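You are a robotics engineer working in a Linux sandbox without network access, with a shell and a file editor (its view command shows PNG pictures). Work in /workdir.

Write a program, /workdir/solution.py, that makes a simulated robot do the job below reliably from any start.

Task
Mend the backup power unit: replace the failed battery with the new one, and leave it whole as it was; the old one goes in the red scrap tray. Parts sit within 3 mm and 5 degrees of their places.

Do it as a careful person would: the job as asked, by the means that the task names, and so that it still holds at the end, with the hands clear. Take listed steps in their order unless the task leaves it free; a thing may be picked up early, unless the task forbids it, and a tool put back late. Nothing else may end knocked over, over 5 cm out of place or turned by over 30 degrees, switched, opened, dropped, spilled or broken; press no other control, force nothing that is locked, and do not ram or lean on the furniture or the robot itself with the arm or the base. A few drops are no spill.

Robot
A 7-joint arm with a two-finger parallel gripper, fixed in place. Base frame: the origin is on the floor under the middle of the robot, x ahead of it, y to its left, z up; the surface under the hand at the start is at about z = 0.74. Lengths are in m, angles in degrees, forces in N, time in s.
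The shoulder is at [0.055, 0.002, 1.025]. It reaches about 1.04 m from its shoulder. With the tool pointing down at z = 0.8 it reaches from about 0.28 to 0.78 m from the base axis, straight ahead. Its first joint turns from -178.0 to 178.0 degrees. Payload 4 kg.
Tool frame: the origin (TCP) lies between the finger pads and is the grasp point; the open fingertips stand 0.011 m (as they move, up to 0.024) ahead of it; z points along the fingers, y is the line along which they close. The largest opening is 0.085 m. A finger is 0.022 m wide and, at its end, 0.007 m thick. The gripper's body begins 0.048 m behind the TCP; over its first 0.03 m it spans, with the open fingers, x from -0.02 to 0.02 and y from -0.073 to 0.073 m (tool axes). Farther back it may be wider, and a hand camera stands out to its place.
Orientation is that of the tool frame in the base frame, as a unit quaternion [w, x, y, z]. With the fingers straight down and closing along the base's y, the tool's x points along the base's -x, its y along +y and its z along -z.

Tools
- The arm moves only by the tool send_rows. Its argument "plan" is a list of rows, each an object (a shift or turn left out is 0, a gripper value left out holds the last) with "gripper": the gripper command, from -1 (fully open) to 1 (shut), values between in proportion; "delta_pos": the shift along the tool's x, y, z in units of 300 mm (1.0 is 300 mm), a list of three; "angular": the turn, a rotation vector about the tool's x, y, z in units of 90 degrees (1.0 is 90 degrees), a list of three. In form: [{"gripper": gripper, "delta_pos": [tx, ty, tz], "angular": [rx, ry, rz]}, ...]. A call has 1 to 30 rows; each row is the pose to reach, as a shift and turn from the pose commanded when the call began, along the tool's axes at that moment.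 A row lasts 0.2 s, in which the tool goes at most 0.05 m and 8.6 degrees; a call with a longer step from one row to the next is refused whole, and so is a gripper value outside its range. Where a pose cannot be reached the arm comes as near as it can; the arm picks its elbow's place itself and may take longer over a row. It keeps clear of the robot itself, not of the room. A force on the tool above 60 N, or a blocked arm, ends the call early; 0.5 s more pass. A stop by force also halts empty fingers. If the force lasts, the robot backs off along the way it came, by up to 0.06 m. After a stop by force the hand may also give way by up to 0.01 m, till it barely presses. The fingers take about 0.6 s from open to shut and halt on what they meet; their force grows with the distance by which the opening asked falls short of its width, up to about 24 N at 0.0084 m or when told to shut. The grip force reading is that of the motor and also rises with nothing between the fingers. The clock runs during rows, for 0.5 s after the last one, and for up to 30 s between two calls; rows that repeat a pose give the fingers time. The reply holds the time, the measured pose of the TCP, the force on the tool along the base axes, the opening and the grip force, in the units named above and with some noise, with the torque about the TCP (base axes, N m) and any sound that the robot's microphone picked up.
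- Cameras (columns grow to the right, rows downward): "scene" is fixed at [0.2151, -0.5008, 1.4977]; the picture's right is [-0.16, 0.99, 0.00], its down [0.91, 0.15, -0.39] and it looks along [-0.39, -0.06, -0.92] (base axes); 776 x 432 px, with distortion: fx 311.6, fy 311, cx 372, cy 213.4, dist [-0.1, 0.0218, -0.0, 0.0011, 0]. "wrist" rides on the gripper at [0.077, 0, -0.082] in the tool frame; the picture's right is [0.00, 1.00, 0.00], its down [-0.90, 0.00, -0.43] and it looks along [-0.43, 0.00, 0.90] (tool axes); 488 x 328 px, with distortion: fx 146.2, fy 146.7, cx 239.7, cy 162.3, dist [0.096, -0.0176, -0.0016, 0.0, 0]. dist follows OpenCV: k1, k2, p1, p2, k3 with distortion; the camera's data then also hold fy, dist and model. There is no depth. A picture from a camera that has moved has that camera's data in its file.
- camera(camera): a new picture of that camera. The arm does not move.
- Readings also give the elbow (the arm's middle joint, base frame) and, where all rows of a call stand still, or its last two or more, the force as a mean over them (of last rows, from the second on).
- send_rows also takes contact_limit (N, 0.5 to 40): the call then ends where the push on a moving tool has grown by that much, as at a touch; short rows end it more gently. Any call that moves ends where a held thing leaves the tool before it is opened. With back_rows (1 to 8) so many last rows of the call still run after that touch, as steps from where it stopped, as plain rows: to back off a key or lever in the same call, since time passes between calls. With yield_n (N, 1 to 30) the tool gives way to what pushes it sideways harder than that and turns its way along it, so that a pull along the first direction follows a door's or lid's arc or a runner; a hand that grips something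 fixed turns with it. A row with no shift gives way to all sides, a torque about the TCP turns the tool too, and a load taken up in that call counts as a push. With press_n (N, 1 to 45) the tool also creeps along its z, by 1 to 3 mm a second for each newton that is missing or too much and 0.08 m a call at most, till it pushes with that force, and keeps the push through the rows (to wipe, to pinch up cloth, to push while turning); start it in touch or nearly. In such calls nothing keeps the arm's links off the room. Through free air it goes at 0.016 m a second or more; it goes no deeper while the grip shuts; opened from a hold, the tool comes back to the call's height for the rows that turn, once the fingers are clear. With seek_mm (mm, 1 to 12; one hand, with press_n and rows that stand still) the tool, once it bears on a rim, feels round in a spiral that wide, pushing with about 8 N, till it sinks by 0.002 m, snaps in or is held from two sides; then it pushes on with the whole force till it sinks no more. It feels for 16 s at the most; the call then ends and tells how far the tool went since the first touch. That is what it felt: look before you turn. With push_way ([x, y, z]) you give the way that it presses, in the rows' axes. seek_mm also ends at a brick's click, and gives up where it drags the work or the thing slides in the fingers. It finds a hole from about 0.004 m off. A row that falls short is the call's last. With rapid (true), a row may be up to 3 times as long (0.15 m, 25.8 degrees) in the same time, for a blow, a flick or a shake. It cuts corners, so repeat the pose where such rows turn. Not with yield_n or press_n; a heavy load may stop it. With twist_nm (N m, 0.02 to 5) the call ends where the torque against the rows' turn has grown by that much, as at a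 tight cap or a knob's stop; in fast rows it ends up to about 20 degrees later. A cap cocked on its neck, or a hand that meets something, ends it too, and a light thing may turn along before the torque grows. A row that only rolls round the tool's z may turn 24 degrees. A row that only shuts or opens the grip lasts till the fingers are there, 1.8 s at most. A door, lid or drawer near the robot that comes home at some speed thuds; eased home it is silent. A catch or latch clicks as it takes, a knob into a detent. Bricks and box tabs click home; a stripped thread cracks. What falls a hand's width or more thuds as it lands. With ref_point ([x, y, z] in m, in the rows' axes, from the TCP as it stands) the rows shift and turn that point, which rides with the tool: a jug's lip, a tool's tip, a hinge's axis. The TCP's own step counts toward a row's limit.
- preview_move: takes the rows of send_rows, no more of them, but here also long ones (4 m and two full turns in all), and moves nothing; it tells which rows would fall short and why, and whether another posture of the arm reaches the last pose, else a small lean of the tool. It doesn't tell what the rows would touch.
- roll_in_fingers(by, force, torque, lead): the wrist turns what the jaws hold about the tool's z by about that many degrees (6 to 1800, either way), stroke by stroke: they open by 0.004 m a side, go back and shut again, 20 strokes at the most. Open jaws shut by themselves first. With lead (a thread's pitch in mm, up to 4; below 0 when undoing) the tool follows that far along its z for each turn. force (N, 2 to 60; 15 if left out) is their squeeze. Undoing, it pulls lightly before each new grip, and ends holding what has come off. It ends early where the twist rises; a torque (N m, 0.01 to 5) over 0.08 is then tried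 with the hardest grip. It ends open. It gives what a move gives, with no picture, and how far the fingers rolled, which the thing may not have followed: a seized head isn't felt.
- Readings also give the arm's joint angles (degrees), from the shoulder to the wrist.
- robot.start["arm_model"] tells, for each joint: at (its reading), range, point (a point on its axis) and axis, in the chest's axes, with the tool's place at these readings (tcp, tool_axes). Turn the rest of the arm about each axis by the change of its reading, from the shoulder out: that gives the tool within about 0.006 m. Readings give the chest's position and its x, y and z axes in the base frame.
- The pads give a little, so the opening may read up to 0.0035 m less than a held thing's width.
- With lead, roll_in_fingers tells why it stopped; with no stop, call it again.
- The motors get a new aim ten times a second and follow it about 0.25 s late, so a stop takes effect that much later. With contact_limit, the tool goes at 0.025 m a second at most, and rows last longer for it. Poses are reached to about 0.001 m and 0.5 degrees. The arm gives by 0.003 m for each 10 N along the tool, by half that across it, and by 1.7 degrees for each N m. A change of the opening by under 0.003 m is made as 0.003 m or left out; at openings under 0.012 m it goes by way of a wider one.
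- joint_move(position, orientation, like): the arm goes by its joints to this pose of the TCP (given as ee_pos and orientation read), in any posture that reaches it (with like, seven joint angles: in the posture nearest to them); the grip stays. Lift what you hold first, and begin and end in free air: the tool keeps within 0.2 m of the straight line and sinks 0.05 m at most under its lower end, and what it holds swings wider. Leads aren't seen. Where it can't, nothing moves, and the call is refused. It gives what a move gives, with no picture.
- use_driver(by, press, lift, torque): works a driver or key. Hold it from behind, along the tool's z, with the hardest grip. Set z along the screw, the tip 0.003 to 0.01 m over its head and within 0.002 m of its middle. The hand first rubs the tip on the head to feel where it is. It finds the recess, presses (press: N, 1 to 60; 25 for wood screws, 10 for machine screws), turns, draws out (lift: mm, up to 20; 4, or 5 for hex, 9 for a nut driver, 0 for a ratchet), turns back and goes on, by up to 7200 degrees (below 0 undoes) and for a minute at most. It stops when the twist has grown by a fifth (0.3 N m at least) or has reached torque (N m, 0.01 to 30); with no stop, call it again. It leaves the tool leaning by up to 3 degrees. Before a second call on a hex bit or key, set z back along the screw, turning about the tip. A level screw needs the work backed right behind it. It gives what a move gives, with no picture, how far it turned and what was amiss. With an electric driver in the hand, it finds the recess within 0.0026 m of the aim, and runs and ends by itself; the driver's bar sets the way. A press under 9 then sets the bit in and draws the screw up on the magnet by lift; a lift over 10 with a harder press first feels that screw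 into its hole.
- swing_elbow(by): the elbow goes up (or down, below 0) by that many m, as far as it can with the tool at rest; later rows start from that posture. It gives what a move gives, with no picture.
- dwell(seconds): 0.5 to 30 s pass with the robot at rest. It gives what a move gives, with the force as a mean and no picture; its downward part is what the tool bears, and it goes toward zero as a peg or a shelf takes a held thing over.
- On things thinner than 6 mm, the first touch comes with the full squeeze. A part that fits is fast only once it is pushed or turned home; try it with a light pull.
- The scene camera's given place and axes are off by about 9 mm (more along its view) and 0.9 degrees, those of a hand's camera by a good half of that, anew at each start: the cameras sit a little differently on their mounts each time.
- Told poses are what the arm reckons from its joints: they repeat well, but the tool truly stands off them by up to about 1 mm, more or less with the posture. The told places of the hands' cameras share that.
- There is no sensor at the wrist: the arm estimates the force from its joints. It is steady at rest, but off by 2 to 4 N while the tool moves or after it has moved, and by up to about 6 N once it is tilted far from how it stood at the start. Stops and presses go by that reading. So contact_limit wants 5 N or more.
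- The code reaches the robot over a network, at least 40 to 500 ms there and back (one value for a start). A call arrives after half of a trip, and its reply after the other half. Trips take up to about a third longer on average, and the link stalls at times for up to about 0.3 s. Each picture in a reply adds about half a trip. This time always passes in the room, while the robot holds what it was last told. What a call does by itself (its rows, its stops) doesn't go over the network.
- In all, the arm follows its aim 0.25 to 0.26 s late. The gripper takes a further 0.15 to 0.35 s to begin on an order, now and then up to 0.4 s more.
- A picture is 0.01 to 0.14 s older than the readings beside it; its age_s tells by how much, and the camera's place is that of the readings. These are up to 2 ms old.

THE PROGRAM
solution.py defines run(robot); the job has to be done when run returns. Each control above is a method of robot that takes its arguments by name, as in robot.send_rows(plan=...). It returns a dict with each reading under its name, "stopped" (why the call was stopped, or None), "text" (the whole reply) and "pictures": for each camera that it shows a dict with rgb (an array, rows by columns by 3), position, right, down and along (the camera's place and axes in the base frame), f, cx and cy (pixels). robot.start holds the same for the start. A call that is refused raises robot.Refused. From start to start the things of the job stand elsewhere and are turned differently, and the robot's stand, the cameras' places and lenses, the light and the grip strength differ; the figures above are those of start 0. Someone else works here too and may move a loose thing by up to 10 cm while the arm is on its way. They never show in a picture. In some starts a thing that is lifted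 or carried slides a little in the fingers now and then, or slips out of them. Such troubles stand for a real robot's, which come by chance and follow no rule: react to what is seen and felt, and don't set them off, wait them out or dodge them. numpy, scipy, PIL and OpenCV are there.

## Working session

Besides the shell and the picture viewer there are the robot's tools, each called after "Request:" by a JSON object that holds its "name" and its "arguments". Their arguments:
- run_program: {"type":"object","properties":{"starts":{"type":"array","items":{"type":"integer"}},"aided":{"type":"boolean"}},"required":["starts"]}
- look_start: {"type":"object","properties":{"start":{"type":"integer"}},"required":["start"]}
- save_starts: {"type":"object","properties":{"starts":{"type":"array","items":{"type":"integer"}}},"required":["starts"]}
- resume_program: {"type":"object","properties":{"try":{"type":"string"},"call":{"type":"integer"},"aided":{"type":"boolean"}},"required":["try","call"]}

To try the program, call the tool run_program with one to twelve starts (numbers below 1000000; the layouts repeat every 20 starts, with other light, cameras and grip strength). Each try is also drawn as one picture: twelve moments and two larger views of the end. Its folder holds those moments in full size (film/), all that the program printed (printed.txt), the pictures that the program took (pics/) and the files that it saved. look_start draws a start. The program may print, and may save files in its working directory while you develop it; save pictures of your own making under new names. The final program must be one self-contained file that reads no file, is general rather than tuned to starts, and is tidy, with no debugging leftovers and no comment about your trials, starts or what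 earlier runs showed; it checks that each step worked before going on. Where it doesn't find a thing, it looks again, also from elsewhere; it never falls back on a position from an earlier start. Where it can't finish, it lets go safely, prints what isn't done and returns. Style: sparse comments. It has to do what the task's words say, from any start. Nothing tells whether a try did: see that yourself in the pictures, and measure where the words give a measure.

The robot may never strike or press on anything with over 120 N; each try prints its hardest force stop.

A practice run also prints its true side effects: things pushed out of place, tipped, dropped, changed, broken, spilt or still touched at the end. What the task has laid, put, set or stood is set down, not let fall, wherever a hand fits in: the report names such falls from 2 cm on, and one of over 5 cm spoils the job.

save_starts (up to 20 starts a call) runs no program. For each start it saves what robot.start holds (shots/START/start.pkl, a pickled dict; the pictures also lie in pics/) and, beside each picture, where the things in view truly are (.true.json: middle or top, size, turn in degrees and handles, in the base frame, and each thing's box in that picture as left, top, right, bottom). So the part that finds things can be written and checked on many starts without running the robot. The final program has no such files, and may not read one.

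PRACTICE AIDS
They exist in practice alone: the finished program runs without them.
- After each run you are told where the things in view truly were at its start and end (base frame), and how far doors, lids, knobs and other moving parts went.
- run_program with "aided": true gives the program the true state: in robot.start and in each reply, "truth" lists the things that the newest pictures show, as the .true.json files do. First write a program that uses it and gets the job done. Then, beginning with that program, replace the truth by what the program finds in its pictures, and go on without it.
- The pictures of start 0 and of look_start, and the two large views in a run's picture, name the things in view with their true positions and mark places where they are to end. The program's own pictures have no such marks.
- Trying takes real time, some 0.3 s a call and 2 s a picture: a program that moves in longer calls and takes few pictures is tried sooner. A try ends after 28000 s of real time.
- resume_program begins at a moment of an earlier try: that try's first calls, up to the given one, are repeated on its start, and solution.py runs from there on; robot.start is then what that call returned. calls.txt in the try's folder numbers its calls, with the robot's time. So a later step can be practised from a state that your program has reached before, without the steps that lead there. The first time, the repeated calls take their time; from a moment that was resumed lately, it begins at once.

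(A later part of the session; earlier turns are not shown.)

View /tmp/a.png

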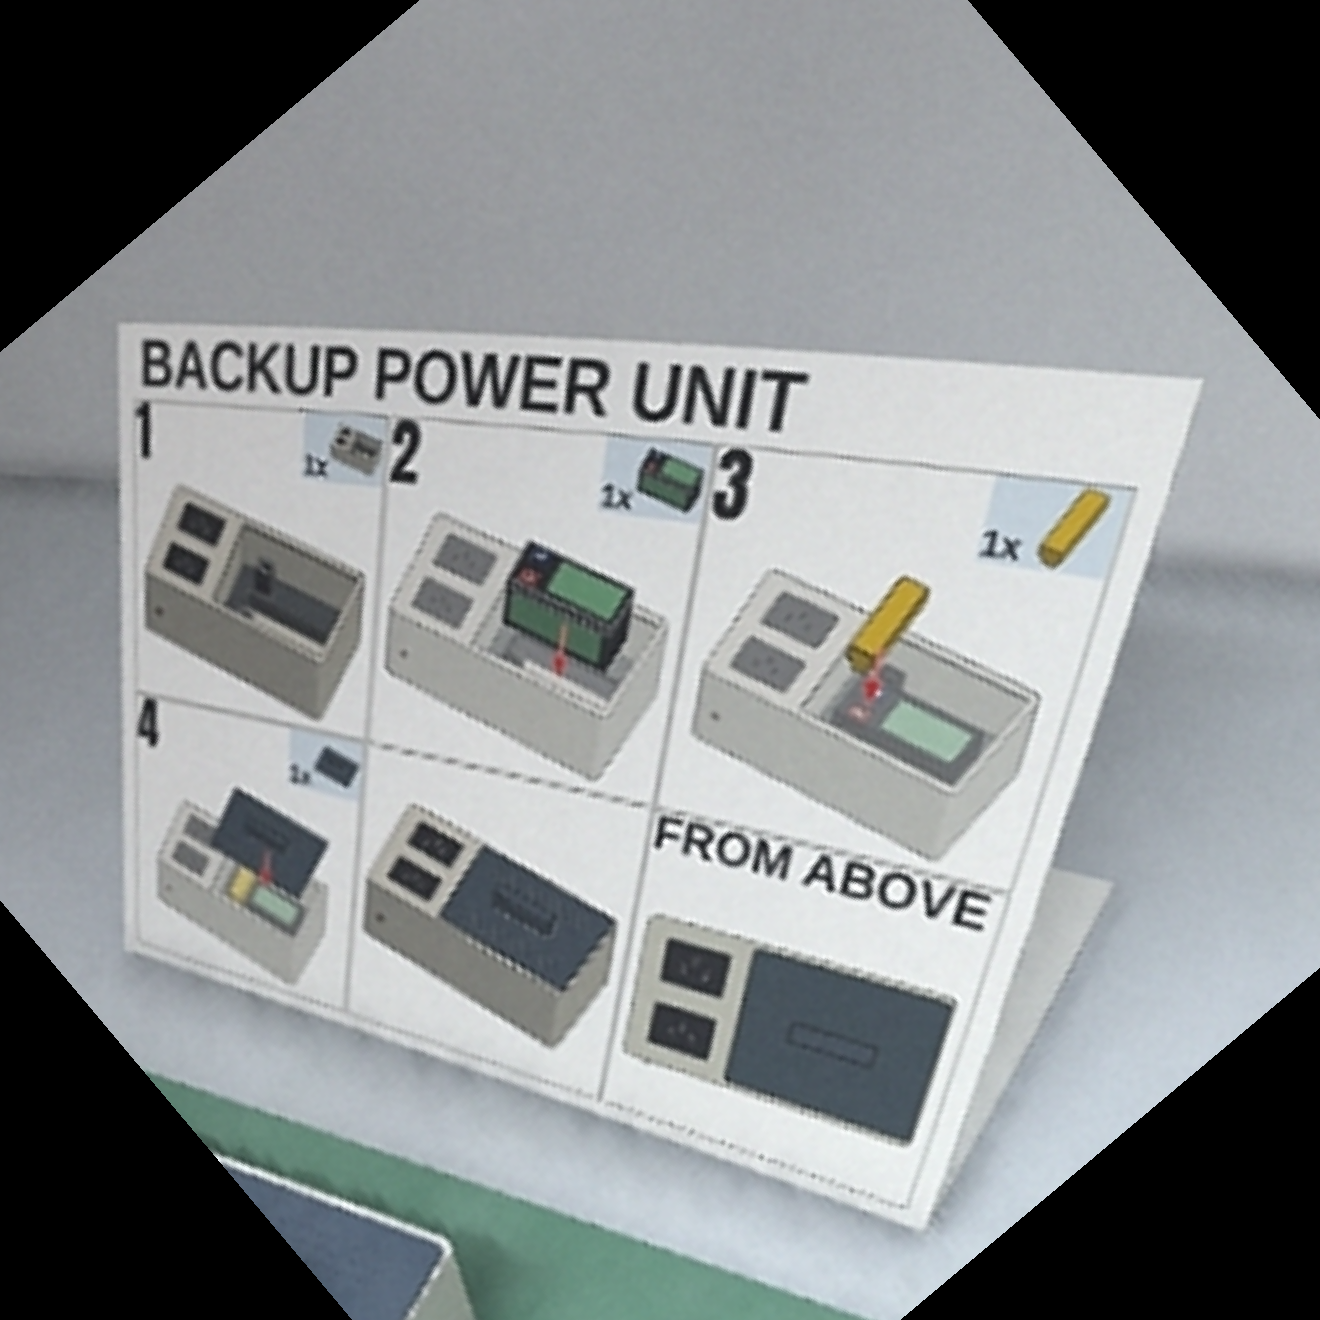

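View /tmp/w.png

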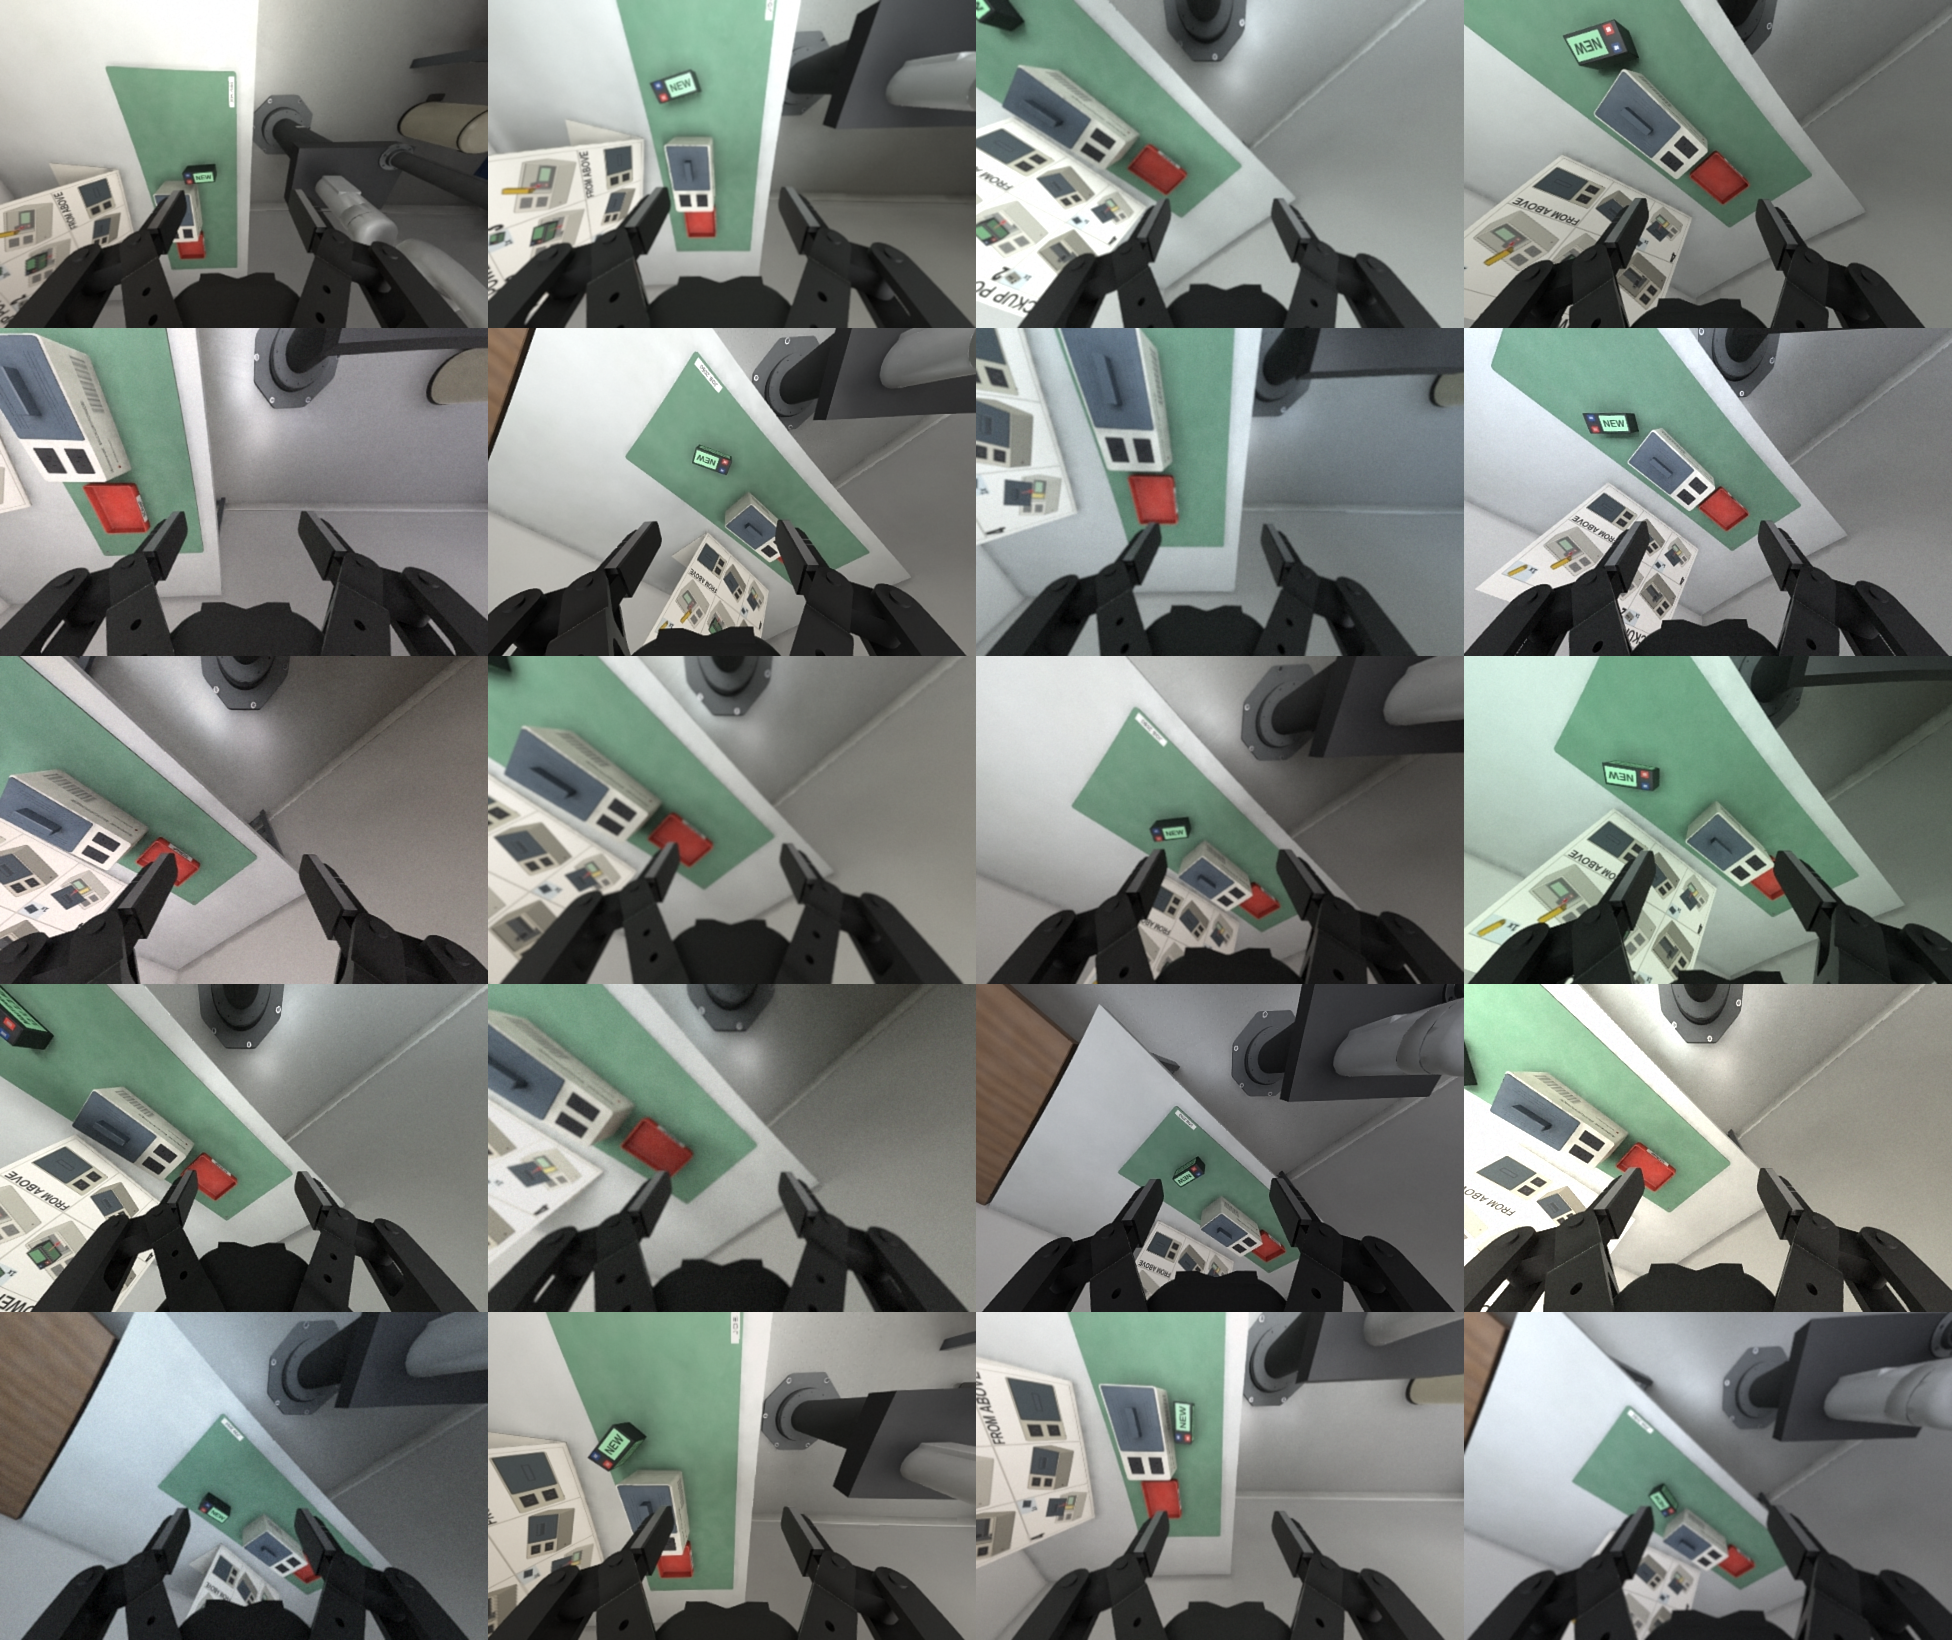

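```bash
cd /workdir; cat > show2.py <<'E'
import pickle,json,numpy as np
from scipy.spatial.transform import Rotation as Rot
np.set_printoptions(precision=4,suppress=True,linewidth=200)
for s in range(20):
    st=pickle.load(open(f'shots/{s}/start.pkl','rb'))
    p=st['pictures']['wrist']
    q=st['orientation'];R=Rot.from_quat([*q[1:],q[0]]).as_matrix()
    print(s,R.T@(p['position']-st['ee_pos']),R.T@p['along'],R.T@p['right'],p['f'],p['fy'],p['cx'],p['cy'],p['dist'],p['model'],st['joint angles'])
for s in range(20):
    st=pickle.load(open(f'shots/{s}/start.pkl','rb'))
    p=st['pictures']['scene']
    print(s,p['f'],p['fy'],p['cx'],p['cy'],p['dist'],p['model'])
    for f in ('scene','wrist'):
        t=json.load(open(f'shots/{s}/pics/000_{f}.true.json'))
        for th in t['things']:
            if th['name'] not in ('new battery','battery cover','red scrap tray','backup power unit','green job board'): print('     ',th)
E
python3 show2.py
```

```text
0 [ 0.0766 -0.0006 -0.082 ] [-0.4309  0.0001  0.9024] [-0.0002  1.     -0.0003] 146.2 146.7 239.7 162.3 [ 0.096  -0.0176 -0.0016  0.      0.    ] radial [-111.7, 12.9, 19.0, 80.2, -4.2, 87.6, -49.6]
1 [ 0.0773 -0.0002 -0.0821] [-0.4312 -0.0001  0.9023] [-0.0006  1.     -0.0001] 146.2 146.7 239.7 162.3 [ 0.096  -0.0176 -0.0016  0.      0.    ] radial [-65.1, 18.0, 22.1, 77.6, -6.8, 85.6, -93.3]
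2 [ 0.076   0.     -0.0825] [-0.4296 -0.0008  0.903 ] [-0.0002  1.      0.0008] 146.2 146.7 239.7 162.3 [ 0.096  -0.0176 -0.0016  0.      0.    ] radial [-33.4, 31.9, -73.8, 76.6, 30.6, 93.0, 144.0]
3 [ 0.0764  0.0002 -0.0823] [-0.432   0.0004  0.9019] [0.0015 1.     0.0002] 146.2 146.7 239.7 162.3 [ 0.096  -0.0176 -0.0016  0.      0.    ] radial [-0.2, 13.5, 26.5, 90.1, -6.2, 77.8, -152.6]
4 [ 0.0776  0.0002 -0.0815] [-0.4303 -0.0001  0.9027] [0.0008 1.     0.0006] 146.2 146.7 239.7 162.3 [ 0.096  -0.0176 -0.0016  0.      0.    ] radial [-47.2, 15.7, 0.2, 90.0, 0.0, 74.3, -132.7]
5 [ 0.0775  0.     -0.0821] [-0.4306 -0.001   0.9025] [-0.0008  1.      0.0007] 146.2 146.7 239.7 162.3 [ 0.096  -0.0176 -0.0016  0.      0.    ] radial [-50.4, 15.5, 23.1, 79.2, -6.0, 86.5, -107.0]
6 [ 0.0771 -0.0006 -0.0819] [-0.4307  0.0007  0.9025] [-0.0002  1.     -0.0008] 146.2 146.7 239.7 162.3 [ 0.096  -0.0176 -0.0016  0.      0.    ] radial [-49.2, 15.8, 1.0, 89.2, -0.3, 75.1, -129.8]
7 [ 0.0773  0.0007 -0.0819] [-0.43    0.0008  0.9029] [-0.0006  1.     -0.0012] 146.2 146.7 239.7 162.3 [ 0.096  -0.0176 -0.0016  0.      0.    ] radial [-9.0, 13.1, 27.9, 79.2, -6.1, 89.2, -143.7]
8 [ 0.0769 -0.0007 -0.0823] [-0.4302  0.0005  0.9028] [0.002  1.     0.0004] 146.2 146.7 239.7 162.3 [ 0.096  -0.0176 -0.0016  0.      0.    ] radial [126.9, -47.7, 80.7, 89.6, 47.4, 97.1, 137.1]
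9 [ 0.0769  0.0003 -0.082 ] [-0.4324  0.0002  0.9016] [ 0.0002  1.     -0.0001] 146.2 146.7 239.7 162.3 [ 0.096  -0.0176 -0.0016  0.      0.    ] radial [-43.2, 26.3, -65.2, 92.8, 24.3, 76.7, 154.4]
10 [ 0.0768 -0.0007 -0.0821] [-0.4289 -0.0009  0.9034] [0.0007 1.     0.0014] 146.2 146.7 239.7 162.3 [ 0.096  -0.0176 -0.0016  0.      0.    ] radial [-68.9, 14.0, 0.2, 87.7, 0.0, 78.3, -111.0]
11 [ 0.0772  0.0008 -0.0817] [-0.4321 -0.001   0.9018] [-0.0009  1.      0.0006] 146.2 146.7 239.7 162.3 [ 0.096  -0.0176 -0.0016  0.      0.    ] radial [-47.5, 15.4, 0.2, 88.4, -0.1, 76.2, -132.4]
12 [ 0.0769  0.0003 -0.0819] [-0.4286  0.0018  0.9035] [ 0.0011  1.     -0.0015] 146.2 146.7 239.7 162.3 [ 0.096  -0.0176 -0.0016  0.      0.    ] radial [124.9, -41.2, 80.6, 94.9, 40.6, 92.4, 134.8]
13 [ 0.0768 -0.0005 -0.0819] [-0.4312  0.0002  0.9023] [0.0017 1.     0.0006] 146.2 146.7 239.7 162.3 [ 0.096  -0.0176 -0.0016  0.      0.    ] radial [-40.0, 35.5, -67.9, 80.5, 32.6, 85.2, 153.3]
14 [ 0.0772 -0.001  -0.0822] [-0.4301  0.0008  0.9028] [ 0.0012  1.     -0.0001] 146.2 146.7 239.7 162.3 [ 0.096  -0.0176 -0.0016  0.      0.    ] radial [-70.7, 5.5, 0.7, 91.3, -0.1, 83.2, -108.7]
15 [ 0.0766  0.0007 -0.0818] [-0.4298 -0.0001  0.903 ] [0.0011 1.     0.0006] 146.2 146.7 239.7 162.3 [ 0.096  -0.0176 -0.0016  0.      0.    ] radial [-46.3, 38.7, -91.9, 84.6, 39.0, 95.4, 138.4]
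16 [ 0.0768 -0.0006 -0.0816] [-0.4311 -0.0013  0.9023] [0.     1.     0.0014] 146.2 146.7 239.7 162.3 [ 0.096  -0.0176 -0.0016  0.      0.    ] radial [-52.7, 16.9, 21.1, 80.0, -6.0, 84.1, -106.4]
17 [ 0.0771 -0.0004 -0.0822] [-0.4299  0.      0.9029] [0.0001 1.     0.0001] 146.2 146.7 239.7 162.3 [ 0.096  -0.0176 -0.0016  0.      0.    ] radial [-96.8, 22.5, 0.3, 83.8, -0.1, 73.7, -82.9]
18 [ 0.0762  0.0001 -0.0819] [-0.4298 -0.0007  0.9029] [-0.0004  1.      0.0006] 146.2 146.7 239.7 162.3 [ 0.096  -0.0176 -0.0016  0.      0.    ] radial [-37.8, 15.6, 26.0, 79.7, -6.8, 86.3, -116.7]
19 [ 0.0771 -0.0003 -0.082 ] [-0.4302 -0.0004  0.9028] [-0.0005  1.      0.0002] 146.2 146.7 239.7 162.3 [ 0.096  -0.0176 -0.0016  0.      0.    ] radial [-78.2, 6.3, 0.0, 88.8, 0.0, 85.0, -101.8]
0 311.6 311.0 372.0 213.4 [-0.1     0.0218 -0.      0.0011  0.    ] radial
1 340.2 339.6 372.0 213.4 [-0.1     0.0218 -0.      0.0011  0.    ] radial
2 327.2 326.6 372.0 213.4 [-0.1     0.0218 -0.      0.0011  0.    ] radial
3 389.9 389.1 372.0 213.4 [-0.1     0.0218 -0.      0.0011  0.    ] radial
      {'name': 'backup power leaflet', 'centre': [0.721, -0.409, 0.873], 'size': [0.42, 0.193, 0.265], 'yaw': -124.0, 'tilt': 0, 'foot_top_z': [0.74, 1.005], 'box': [121, 59, 285, 208]}
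      {'name': 'backup power leaflet', 'centre': [0.721, -0.409, 0.873], 'size': [0.42, 0.193, 0.265], 'yaw': -124.0, 'tilt': 0, 'foot_top_z': [0.74, 1.005], 'box': [-20, 154, 228, 334]}
4 318.0 317.4 372.0 213.4 [-0.1     0.0218 -0.      0.0011  0.    ] radial
5 312.6 312.0 372.0 213.4 [-0.1     0.0218 -0.      0.0011  0.    ] radial
6 324.4 323.8 372.0 213.4 [-0.1     0.0218 -0.      0.0011  0.    ] radial
7 356.3 355.6 372.0 213.4 [-0.1     0.0218 -0.      0.0011  0.    ] radial
8 386.5 385.7 372.0 213.4 [-0.1     0.0218 -0.      0.0011  0.    ] radial
9 369.6 368.9 372.0 213.4 [-0.1     0.0218 -0.      0.0011  0.    ] radial
10 326.5 325.9 372.0 213.4 [-0.1     0.0218 -0.      0.0011  0.    ] radial
11 317.4 316.7 372.0 213.4 [-0.1     0.0218 -0.      0.0011  0.    ] radial
      {'name': 'backup power leaflet', 'centre': [0.638, -0.482, 0.873], 'size': [0.42, 0.193, 0.265], 'yaw': -138.0, 'tilt': 0, 'foot_top_z': [0.74, 1.005], 'box': [486, 247, 644, 371]}
      {'name': 'backup power leaflet', 'centre': [0.638, -0.482, 0.873], 'size': [0.42, 0.193, 0.265], 'yaw': -138.0, 'tilt': 0, 'foot_top_z': [0.74, 1.005], 'box': [-20, 151, 254, 334]}
12 357.0 356.3 372.0 213.4 [-0.1     0.0218 -0.      0.0011  0.    ] radial
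13 359.4 358.7 372.0 213.4 [-0.1     0.0218 -0.      0.0011  0.    ] radial
14 386.7 385.9 372.0 213.4 [-0.1     0.0218 -0.      0.0011  0.    ] radial
15 386.7 386.0 372.0 213.4 [-0.1     0.0218 -0.      0.0011  0.    ] radial
16 350.1 349.4 372.0 213.4 [-0.1     0.0218 -0.      0.0011  0.    ] radial
17 328.4 327.7 372.0 213.4 [-0.1     0.0218 -0.      0.0011  0.    ] radial
18 339.8 339.1 372.0 213.4 [-0.1     0.0218 -0.      0.0011  0.    ] radial
19 352.7 352.0 372.0 213.4 [-0.1     0.0218 -0.      0.0011  0.    ] radial
```

```bash
mkdir -p /workdir/dev; cd /workdir; cat > dev/lib0.py <<'E'
import numpy as np, pickle, cv2
from scipy.spatial.transform import Rotation as Rot
np.set_printoptions(precision=4,suppress=True,linewidth=200)

def down(yaw, lean=0.0):
    c,s=np.cos(np.radians(yaw)),np.sin(np.radians(yaw))
    R=np.array([[c,s,0],[s,-c,0],[0,0,-1.0]])
    return R@Rot.from_euler('y',lean,degrees=True).as_matrix()
def grip_cmd(w): return float(np.clip(1-2*w/0.085,-1,1))
class Arm:
    def __init__(s,robot):
        s.r=robot; s.last=robot.start; s.n=0; s.log=[]
    @property
    def p(s): return np.array(s.last['ee_pos'],float)
    @property
    def R(s):
        q=s.last['orientation']; return Rot.from_quat([*q[1:],q[0]]).as_matrix()
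    def send(s,plan,**k):
        s.last=s.r.send_rows(plan=plan,**k); s.rep(); return s.last
    def rep(s):
        l=s.last
        print('  t',l['clock'],l['ee_pos'],'F',l['contact_force'],'T',l['torque'],'gap',l['finger_gap'],l['grasp_force'],'J',l['joint angles'],l['stopped'],[k for k in l if k not in ('stopped','text','clock','ee_pos','orientation','contact_force','torque','finger_gap','grasp_force','joint angles','elbow','chest position','chest axes')], list(l.get('pictures',{})))
    def move(s,p,R=None,step=0.04,grip=None,**k):
        for it in range(4):
            R0=s.R; Rt=R0 if R is None else R
            d=R0.T@(np.array(p)-s.p); w=Rot.from_matrix(R0.T@Rt).as_rotvec(degrees=True)
            n=max(1,int(np.ceil(max(np.linalg.norm(d)/step,np.linalg.norm(w)/8))))
            plan=[dict(delta_pos=list(d*i/n/0.3),angular=list(w*i/n/90)) for i in range(1,min(n,30)+1)]
            if grip is not None:
                for r in plan: r['gripper']=grip
            s.send(plan,**k)
            if n<=30 or s.last['stopped']: break
        return s.last
    def grip(s,g,n=1):
        return s.send([dict(gripper=g)]*n)
    def shot(s,name,cam='wrist'):
        r=s.r.camera(camera=cam)
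        p=r['pictures'][cam]
        cv2.imwrite(f'{name}.png',p['rgb'][...,::-1])
        pickle.dump(dict(r),open(f'{name}.pkl','wb'))
        if 'truth' in r:
            tr=r['truth']
            print(name,tr)
        return r
E
cat dev/lib0.py > solution.py; cat >> solution.py <<'E'
def run(robot):
    a=Arm(robot)
    print(robot.start['truth'])
    T={t['name']:t for t in robot.start['truth']}
    c=np.array(T['battery cover']['centre']); yaw=T['battery cover']['yaw']+180
    u=np.array([np.cos(np.radians(yaw)),np.sin(np.radians(yaw)),0]); v=np.array([-u[1],u[0],0])
    P=lambda a_,b_,z: np.array([c[0],c[1],z])+a_*u+b_*v
    R=down(yaw+180)
    a.move(P(0,0,1.0),R); print(a.last['text']); a.shot('a0')
    a.move(P(0.03,0,0.9),R); a.shot('a1')
    a.move(P(0.0,0,0.87),R,grip=grip_cmd(0.04)); a.shot('a2')
    a.move(P(0.0,0,0.842),R,contact_limit=8); print(a.last['text']); a.shot('a3')
    a.grip(1); print(a.last['text']);a.shot('a4')
    a.move(P(0.0,0,0.86),R,step=0.005); print(a.last['text']); a.shot('a5')
    a.move(P(0.0,0,0.92),R); a.shot('a6'); a.shot('s6','scene')
    a.move(P(0.2,0.13,0.92),R)
    a.move(P(0.2,0.13,0.79),R)
    a.move(P(0.2,0.13,0.76),R,contact_limit=6); print(a.last['text']); a.shot('a7')
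    a.grip(grip_cmd(0.04))
    a.move(P(0.2,0.13,0.92),R,grip=-1); a.shot('a8')
    a.move(P(0.03,0,0.92),R); a.shot('a9');a.shot('s9','scene')
    a.move(P(0.06,0,0.86),R); a.shot('a10')
    a.move(P(0.0,0.0,0.87),down(yaw+90)); a.shot('a11')
    a.move(P(0.0,-0.05,0.87),down(yaw+90)); a.shot('a12')
E
```

```text
(no output)
```

Request:
{"name": "run_program", "arguments": {"starts": [1], "aided": true}}

```text
start 1: the program ran to its end; ended at 29 s after 31 calls; force stops 0; side effects: none; picture: runs/002_start1/film.png
truly, at the start (base frame, m): new battery middle [0.056, -0.552, 0.772], turned 106.0 degrees; battery cover middle [0.249, -0.535, 0.83], turned -180.0 degrees; red scrap tray top [0.502, -0.535, 0.75], turned 0.0 degrees; backup power unit middle [0.288, -0.535, 0.784], turned -180.0 degrees; green job board middle [0.27, -0.495, 0.743], turned -180.0 degrees
truly, at the end (base frame, m): new battery middle [0.056, -0.552, 0.772], turned 106.0 degrees; battery link plug middle [0.28, -0.535, 0.807], turned 180.0 degrees; battery cover middle [0.449, -0.405, 0.76], turned -180.0 degrees; failed battery middle [0.248, -0.535, 0.778], turned 180.0 degrees; red scrap tray top [0.502, -0.535, 0.75], turned 0.0 degrees; backup power unit middle [0.288, -0.535, 0.784], turned 180.0 degrees; green job board middle [0.27, -0.495, 0.743], turned 180.0 degrees; backup power leaflet middle [0.367, -0.825, 0.873], turned 165.0 degrees; red scrap tray middle [0.502, -0.535, 0.758], turned 180.0 degrees
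': [0.796, 0.819]}, {'name': 'battery cover', 'centre': [0.449, -0.405, 0.76], 'size': [0.134, 0.104, 0.028], 'yaw': -180.0, 'tilt': 0, 'foot_top_z': [0.746, 0.774]}, {'name': 'failed battery', 'centre': [0.248, -0.535, 0.778], 'size': [0.097, 0.043, 0.052], 'yaw': 180.0, 'tilt': 0, 'foot_top_z': [0.752, 0.804]}, {'name': 'red scrap tray', 'top': [0.502, -0.535, 0.75], 'size': [0.138, 0.098], 'yaw': 0.0}, {'name': 'backup power unit', 'centre': [0.288, -0.535, 0.784], 'size': [0.215, 0.112, 0.076], 'yaw': 180.0, 'tilt': 0, 'foot_top_z': [0.746, 0.822]}, {'name': 'green job board', 'centre': [0.27, -0.495, 0.743], 'size': [0.84, 0.32, 0.006], 'yaw': 180.0, 'tilt': 0, 'foot_top_z': [0.74, 0.746]}, {'name': 'red scrap tray', 'centre': [0.502, -0.535, 0.758], 'size': [0.15, 0.11, 0.024], 'yaw': 180.0, 'tilt': 0, 'foot_top_z': [0.746, 0.77]}, {'name': 'backup power leaflet', 'centre': [0.367, -0.825, 0.873], 'size': [0.42, 0.193, 0.265], 'yaw': 165.0, 'tilt': 0, 'foot_top_z': [0.74, 1.005]}]
  t 29.2 [0.2492, -0.5848, 0.8684] F [-0.2, 0.6, -0.1] T [-0.02, 0.12, 0.08] gap 0.0851 0.1 J [-52.4, 55.8, 47.1, 62.5, -38.4, 76.4, -175.5] None ["joints allow a turn about the tool's z of", 'truth', 'pictures'] []
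a12 [{'name': 'new battery', 'centre': [0.056, -0.552, 0.772], 'size': [0.097, 0.043, 0.052], 'yaw': 106.0, 'tilt': 0, 'foot_top_z': [0.746, 0.798]}, {'name': 'battery link plug', 'centre': [0.28, -0.535, 0.807], 'size': [0.022, 0.074, 0.023], 'yaw': 180.0, 'tilt': 0, 'foot_top_z': [0.796, 0.819]}, {'name': 'battery cover', 'centre': [0.449, -0.405, 0.76], 'size': [0.134, 0.104, 0.028], 'yaw': -180.0, 'tilt': 0, 'foot_top_z': [0.746, 0.774]}, {'name': 'failed battery', 'centre': [0.248, -0.535, 0.778], 'size': [0.097, 0.043, 0.052], 'yaw': 180.0, 'tilt': 0, 'foot_top_z': [0.752, 0.804]}, {'name': 'red scrap tray', 'top': [0.502, -0.535, 0.75], 'size': [0.138, 0.098], 'yaw': 0.0}, {'name': 'backup power unit', 'centre': [0.288, -0.535, 0.784], 'size': [0.215, 0.112, 0.076], 'yaw': 180.0, 'tilt': 0, 'foot_top_z': [0.746, 0.822]}, {'name': 'green job board', 'centre': [0.27, -0.495, 0.743], 'size': [0.84, 0.32, 0.006], 'yaw': 180.0, 'tilt': 0, 'foot_top_z': [0.74, 0.746]}, {'name': 'backup power leaflet', 'centre': [0.367, -0.825, 0.873], 'size': [0.42, 0.193, 0.265], 'yaw': 165.0, 'tilt': 0, 'foot_top_z': [0.74, 1.005]}, {'name': 'red scrap tray', 'centre': [0.502, -0.535, 0.758], 'size': [0.15, 0.11, 0.024], 'yaw': 180.0, 'tilt': 0, 'foot_top_z': [0.746, 0.77]}]
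```

```bash
cd /workdir; ls runs/002_start1 runs/002_start1/*/; grep -v "^a[0-9]\|^s[0-9]" runs/002_start1/printed.txt | cut -c1-330; cat runs/002_start1/calls.txt | cut -c1-150| head -20
cat > dev/mont.py <<'E'
import sys,cv2,numpy as np
out=sys.argv[1]; cols=int(sys.argv[2]); sc=float(sys.argv[3]); fs=sys.argv[4:]
ims=[cv2.resize(cv2.imread(f),None,fx=sc,fy=sc,interpolation=cv2.INTER_CUBIC if sc>1 else cv2.INTER_AREA) for f in fs]
h=max(i.shape[0] for i in ims); w=max(i.shape[1] for i in ims)
W=np.zeros((h*((len(ims)+cols-1)//cols),w*cols,3),np.uint8)
for k,i in enumerate(ims):
    cv2.putText(i,'/'.join(fs[k].split('/')[-2:]),(4,14),0,0.5,(0,0,255),1)
    W[(k//cols)*h:(k//cols)*h+i.shape[0],(k%cols)*w:(k%cols)*w+i.shape[1]]=i
cv2.imwrite(out,W)
E
cd runs/002_start1; python3 ../../dev/mont.py /tmp/a.png 2 2 a1.png a4.png a6.png a7.png; python3 ../../dev/mont.py /tmp/b.png 2 2 a9.png a10.png a11.png a12.png
```

```text
runs/002_start1:
a0.pkl
a0.png
a1.pkl
a1.png
a10.pkl
a10.png
a11.pkl
a11.png
a12.pkl
a12.png
a2.pkl
a2.png
a3.pkl
a3.png
a4.pkl
a4.png
a5.pkl
a5.png
a6.pkl
a6.png
a7.pkl
a7.png
a8.pkl
a8.png
a9.pkl
a9.png
calls.txt
film
film.png
pics
printed.txt
s6.pkl
s6.png
s9.pkl
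s9.png
solution.py

runs/002_start1/film/:
00_0s.png
01_6s.png
02_6s.png
03_11s.png
04_12s.png
05_12s.png
06_18s.png
07_18s.png
08_23s.png
09_28s.png
10_28s.png
11_29s.png

runs/002_start1/pics/:
000_scene.json
000_scene.png
000_wrist.json
000_wrist.png
002_wrist.json
002_wrist.png
004_wrist.json
004_wrist.png
007_wrist.json
007_wrist.png
009_wrist.json
009_wrist.png
011_wrist.json
011_wrist.png
013_wrist.json
013_wrist.png
016_wrist.json
016_wrist.png
017_scene.json
017_scene.png
021_wrist.json
021_wrist.png
025_wrist.json
025_wrist.png
027_wrist.json
027_wrist.png
028_scene.json
028_scene.png
030_wrist.json
030_wrist.png
032_wrist.json
032_wrist.png
035_wrist.json
035_wrist.png
[{'name': 'new battery', 'centre': [0.056, -0.552, 0.772], 'size': [0.097, 0.043, 0.052], 'yaw': 106.0, 'tilt': 0, 'foot_top_z': [0.746, 0.798]}, {'name': 'battery cover', 'centre': [0.249, -0.535, 0.83], 'size': [0.134, 0.104, 0.028], 'yaw': -180.0, 'tilt': 0, 'foot_top_z': [0.816, 0.844]}, {'name': 'red scrap tray', 'top': [0.
  t 2.3 [0.2487, -0.5358, 1.001] F [-0.3, -1.3, -1.6] T [0.17, 0.0, 0.01] gap 0.0851 0.0 J [-60.9, 38.1, 20.4, 61.7, -12.7, 82.1, -101.1] None ["joints allow a turn about the tool's z of", 'truth', 'pictures'] []
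clock: 2.3
ee_pos: [0.2487, -0.5358, 1.001]
orientation: [0.001, 0.001, 1.0, -0.001]
contact_force: [-0.3, -1.3, -1.6]
torque: [0.17, 0.0, 0.01]
finger_gap: 0.0851
grasp_force: 0.0
joint angles: [-60.9, 38.1, 20.4, 61.7, -12.7, 82.1, -101.1]
elbow: [0.1818, -0.2309, 1.355]
joints allow a turn about the tool's z of: [90.0, -310.0]
chest position: [0.0, 0.0, 1.025]
chest axes: [[1.0, 0.0, 0.0], [0.0, 1.0, 0.0], [0.0, 0.0, 1.0]]
  t 4.5 [0.2792, -0.5334, 0.8985] F [0.0, -0.4, 0.1] T [0.03, 0.04, 0.18] gap 0.0851 0.1 J [-58.4, 43.8, 18.4, 70.2, -13.6, 68.3, -102.9] None ["joints allow a turn about the tool's z of", 'truth', 'pictures'] []
  t 6.1 [0.2491, -0.5353, 0.8706] F [1.2, -0.1, -0.3] T [-0.02, 0.24, 0.1] gap 0.0405 0.0 J [-60.8, 44.2, 18.4, 75.2, -14.2, 62.7, -99.2] None ["joints allow a turn about the tool's z of", 'truth', 'pictures'] []
  t 8.2 [0.2488, -0.5343, 0.8483] F [-0.6, -0.5, 2.0] T [0.09, 0.0, 0.22] gap 0.0405 0.7 J [-60.8, 45.7, 18.2, 76.8, -14.9, 59.8, -98.6] stopped in row 1: the force on the tool changed by as much as was asked; the commanded pose now lies on the row's line, as far along as the tool got ["joints allow a turn about the tool's z of"
clock: 8.2
ee_pos: [0.2488, -0.5343, 0.8483]
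orientation: [-0.001, 0.0, 1.0, -0.001]
contact_force: [-0.6, -0.5, 2.0]
torque: [0.09, 0.0, 0.22]
finger_gap: 0.0405
grasp_force: 0.7
joint angles: [-60.8, 45.7, 18.2, 76.8, -14.9, 59.8, -98.6]
elbow: [0.203, -0.2669, 1.3171]
joints allow a turn about the tool's z of: [100.0, -320.0]
chest position: [0.0, 0.0, 1.025]
chest axes: [[1.0, 0.0, 0.0], [0.0, 1.0, 0.0], [0.0, 0.0, 1.0]]
stopped in row 1: the force on the tool changed by as much as was asked; the commanded pose now lies on the row's line, as far along as the tool got
  t 9.8 [0.2495, -0.535, 0.8501] F [-0.6, 2.2, 3.2] T [-0.19, 0.08, 0.11] gap 0.016 42.1 J [-60.8, 45.5, 18.2, 76.8, -14.9, 59.7, -98.5] None ['mean force', "joints allow a turn about the tool's z of", 'truth', 'pictures'] []
clock: 9.8
ee_pos: [0.2495, -0.535, 0.8501]
orientation: [0.001, -0.001, 1.0, -0.003]
contact_force: [-0.6, 2.2, 3.2]
mean force: [-0.22, 1.02, 2.77]
torque: [-0.19, 0.08, 0.11]
finger_gap: 0.016
grasp_force: 42.1
joint angles: [-60.8, 45.5, 18.2, 76.8, -14.9, 59.7, -98.5]
elbow: [0.202, -0.266, 1.3179]
joints allow a turn about the tool's z of: [100.0, -320.0]
chest position: [0.0, 0.0001, 1.025]
chest axes: [[1.0, 0.0, 0.0], [0.0, 1.0, -0.0001], [0.0, 0.0001, 1.0]]
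  t 11.0 [0.2483, -0.5353, 0.8581] F [-1.9, -0.2, 0.1] T [0.15, -0.2, 0.04] gap 0.016 42.5 J [-61.1, 45.2, 18.3, 75.7, -14.9, 61.6, -98.4] None ["joints allow a turn about the tool's z of", 'heard', 'truth', 'pictures'] []
clock: 11.0
ee_pos: [0.2483, -0.5353, 0.8581]
orientation: [0.002, -0.001, 1.0, 0.003]
contact_force: [-1.9, -0.2, 0.1]
torque: [0.15, -0.2, 0.04]
finger_gap: 0.016
grasp_force: 42.5
joint angles: [-61.1, 45.2, 18.3, 75.7, -14.9, 61.6, -98.4]
elbow: [0.2001, -0.2661, 1.32]
joints allow a turn about the tool's z of: [100.0, -320.0]
chest position: [0.0, 0.0, 1.025]
chest axes: [[1.0, 0.0, 0.0], [0.0, 1.0, 0.0], [0.0, 0.0, 1.0]]
heard: pop
  t 12.2 [0.2494, -0.5348, 0.9196] F [1.2, 0.9, -1.4] T [-0.23, 0.35, 0.17] gap 0.016 43.1 J [-60.2, 41.4, 19.9, 71.1, -13.6, 69.8, -99.8] None ["joints allow a turn about the tool's z of", 'truth', 'pictures'] []
  t 14.2 [0.4492, -0.4055, 0.9203] F [1.2, -2.9, -1.9] T [0.33, 0.29, 0.14] gap 0.016 42.6 J [-35.8, 40.7, 19.5, 72.3, -13.1, 69.4, -124.4] None ["joints allow a turn about the tool's z of", 'truth', 'pictures'] []
  t 15.6 [0.4503, -0.4049, 0.7899] F [-0.4, -1.5, -0.7] T [0.15, 0.01, 0.12] gap 0.016 42.4 J [-37.4, 49.8, 16.2, 80.5, -16.1, 51.9, -121.8] None ["joints allow a turn about the tool's z of", 'truth', 'pictures'] []
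  t 16.7 [0.4496, -0.4044, 0.7869] F [0.3, -1.6, -0.9] T [0.22, 0.0, 0.18] gap 0.016 42.6 J [-37.4, 50.1, 16.3, 80.7, -16.2, 51.6, -121.7] stopped in row 1: the force on the tool changed by as much as was asked; the commanded pose now lies on the row's line, as far along as the tool got ["joints allow a turn about the tool's z o
clock: 16.7
ee_pos: [0.4496, -0.4044, 0.7869]
orientation: [0.002, 0.0, 1.0, 0.002]
contact_force: [0.3, -1.6, -0.9]
torque: [0.22, 0.0, 0.18]
finger_gap: 0.016
grasp_force: 42.6
joint angles: [-37.4, 50.1, 16.3, 80.7, -16.2, 51.6, -121.7]
elbow: [0.314, -0.2008, 1.294]
joints allow a turn about the tool's z of: [80.0, -350.0]
chest position: [0.0, 0.0, 1.025]
chest axes: [[1.0, 0.0, 0.0], [0.0, 1.0, 0.0], [0.0, 0.0, 1.0]]
stopped in row 1: the force on the tool changed by as much as was asked; the commanded pose now lies on the row's line, as far along as the tool got
  t 18.1 [0.4496, -0.4043, 0.7869] F [1.1, -1.2, -0.4] T [0.15, 0.07, 0.18] gap 0.0401 0.0 J [-37.4, 50.1, 16.3, 80.7, -16.2, 51.6, -121.7] None ['mean force', "joints allow a turn about the tool's z of", 'truth', 'pictures'] []
  t 20.2 [0.4491, -0.4059, 0.9192] F [1.0, -0.3, -0.6] T [0.09, 0.28, 0.1] gap 0.0851 0.1 J [-36.0, 40.6, 19.8, 72.7, -13.9, 68.9, -123.6] None ["joints allow a turn about the tool's z of", 'truth', 'pictures'] []
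  t 22.9 [0.2787, -0.5338, 0.922] F [0.4, -0.2, 0.7] T [0.0, 0.01, 0.27] gap 0.0851 0.1 J [-58.0, 42.4, 19.6, 68.6, -13.8, 71.1, -102.8] None ["joints allow a turn about the tool's z of", 'truth', 'pictures'] []
  t 24.9 [0.3084, -0.5358, 0.8598] F [1.8, -2.4, -1.9] T [0.4, 0.3, 0.13] gap 0.0851 0.0 J [-55.8, 47.9, 19.1, 69.9, -15.6, 64.5, -104.3] None ["joints allow a turn about the tool's z of", 'truth', 'pictures'] []
  t 28.0 [0.2485, -0.5342, 0.8702] F [1.1, -0.6, -1.8] T [0.14, 0.41, 0.21] gap 0.0851 0.2 J [-47.8, 49.1, 44.8, 76.0, -34.6, 68.7, -175.4] None ["joints allow a turn about the tool's z of", 'truth', 'pictures'] []
  t 29.2 [0.2492, -0.5848, 0.8684] F [-0.2, 0.6, -0.1] T [-0.02, 0.12, 0.08] gap 0.0851 0.1 J [-52.4, 55.8, 47.1, 62.5, -38.4, 76.4, -175.5] None ["joints allow a turn about the tool's z of", 'truth', 'pictures'] []
1 2.3 s send_rows
2 2.4 s camera
3 4.5 s send_rows
4 4.6 s camera
5 6.1 s send_rows
6 6.2 s camera
7 8.2 s send_rows
8 8.3 s camera
9 9.8 s send_rows
10 9.8 s camera
11 11.0 s send_rows
12 11.1 s camera
13 12.2 s send_rows
14 12.3 s camera
15 12.4 s camera
16 14.2 s send_rows
17 15.6 s send_rows
18 16.7 s send_rows
19 16.8 s camera
20 18.1 s send_rows
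```

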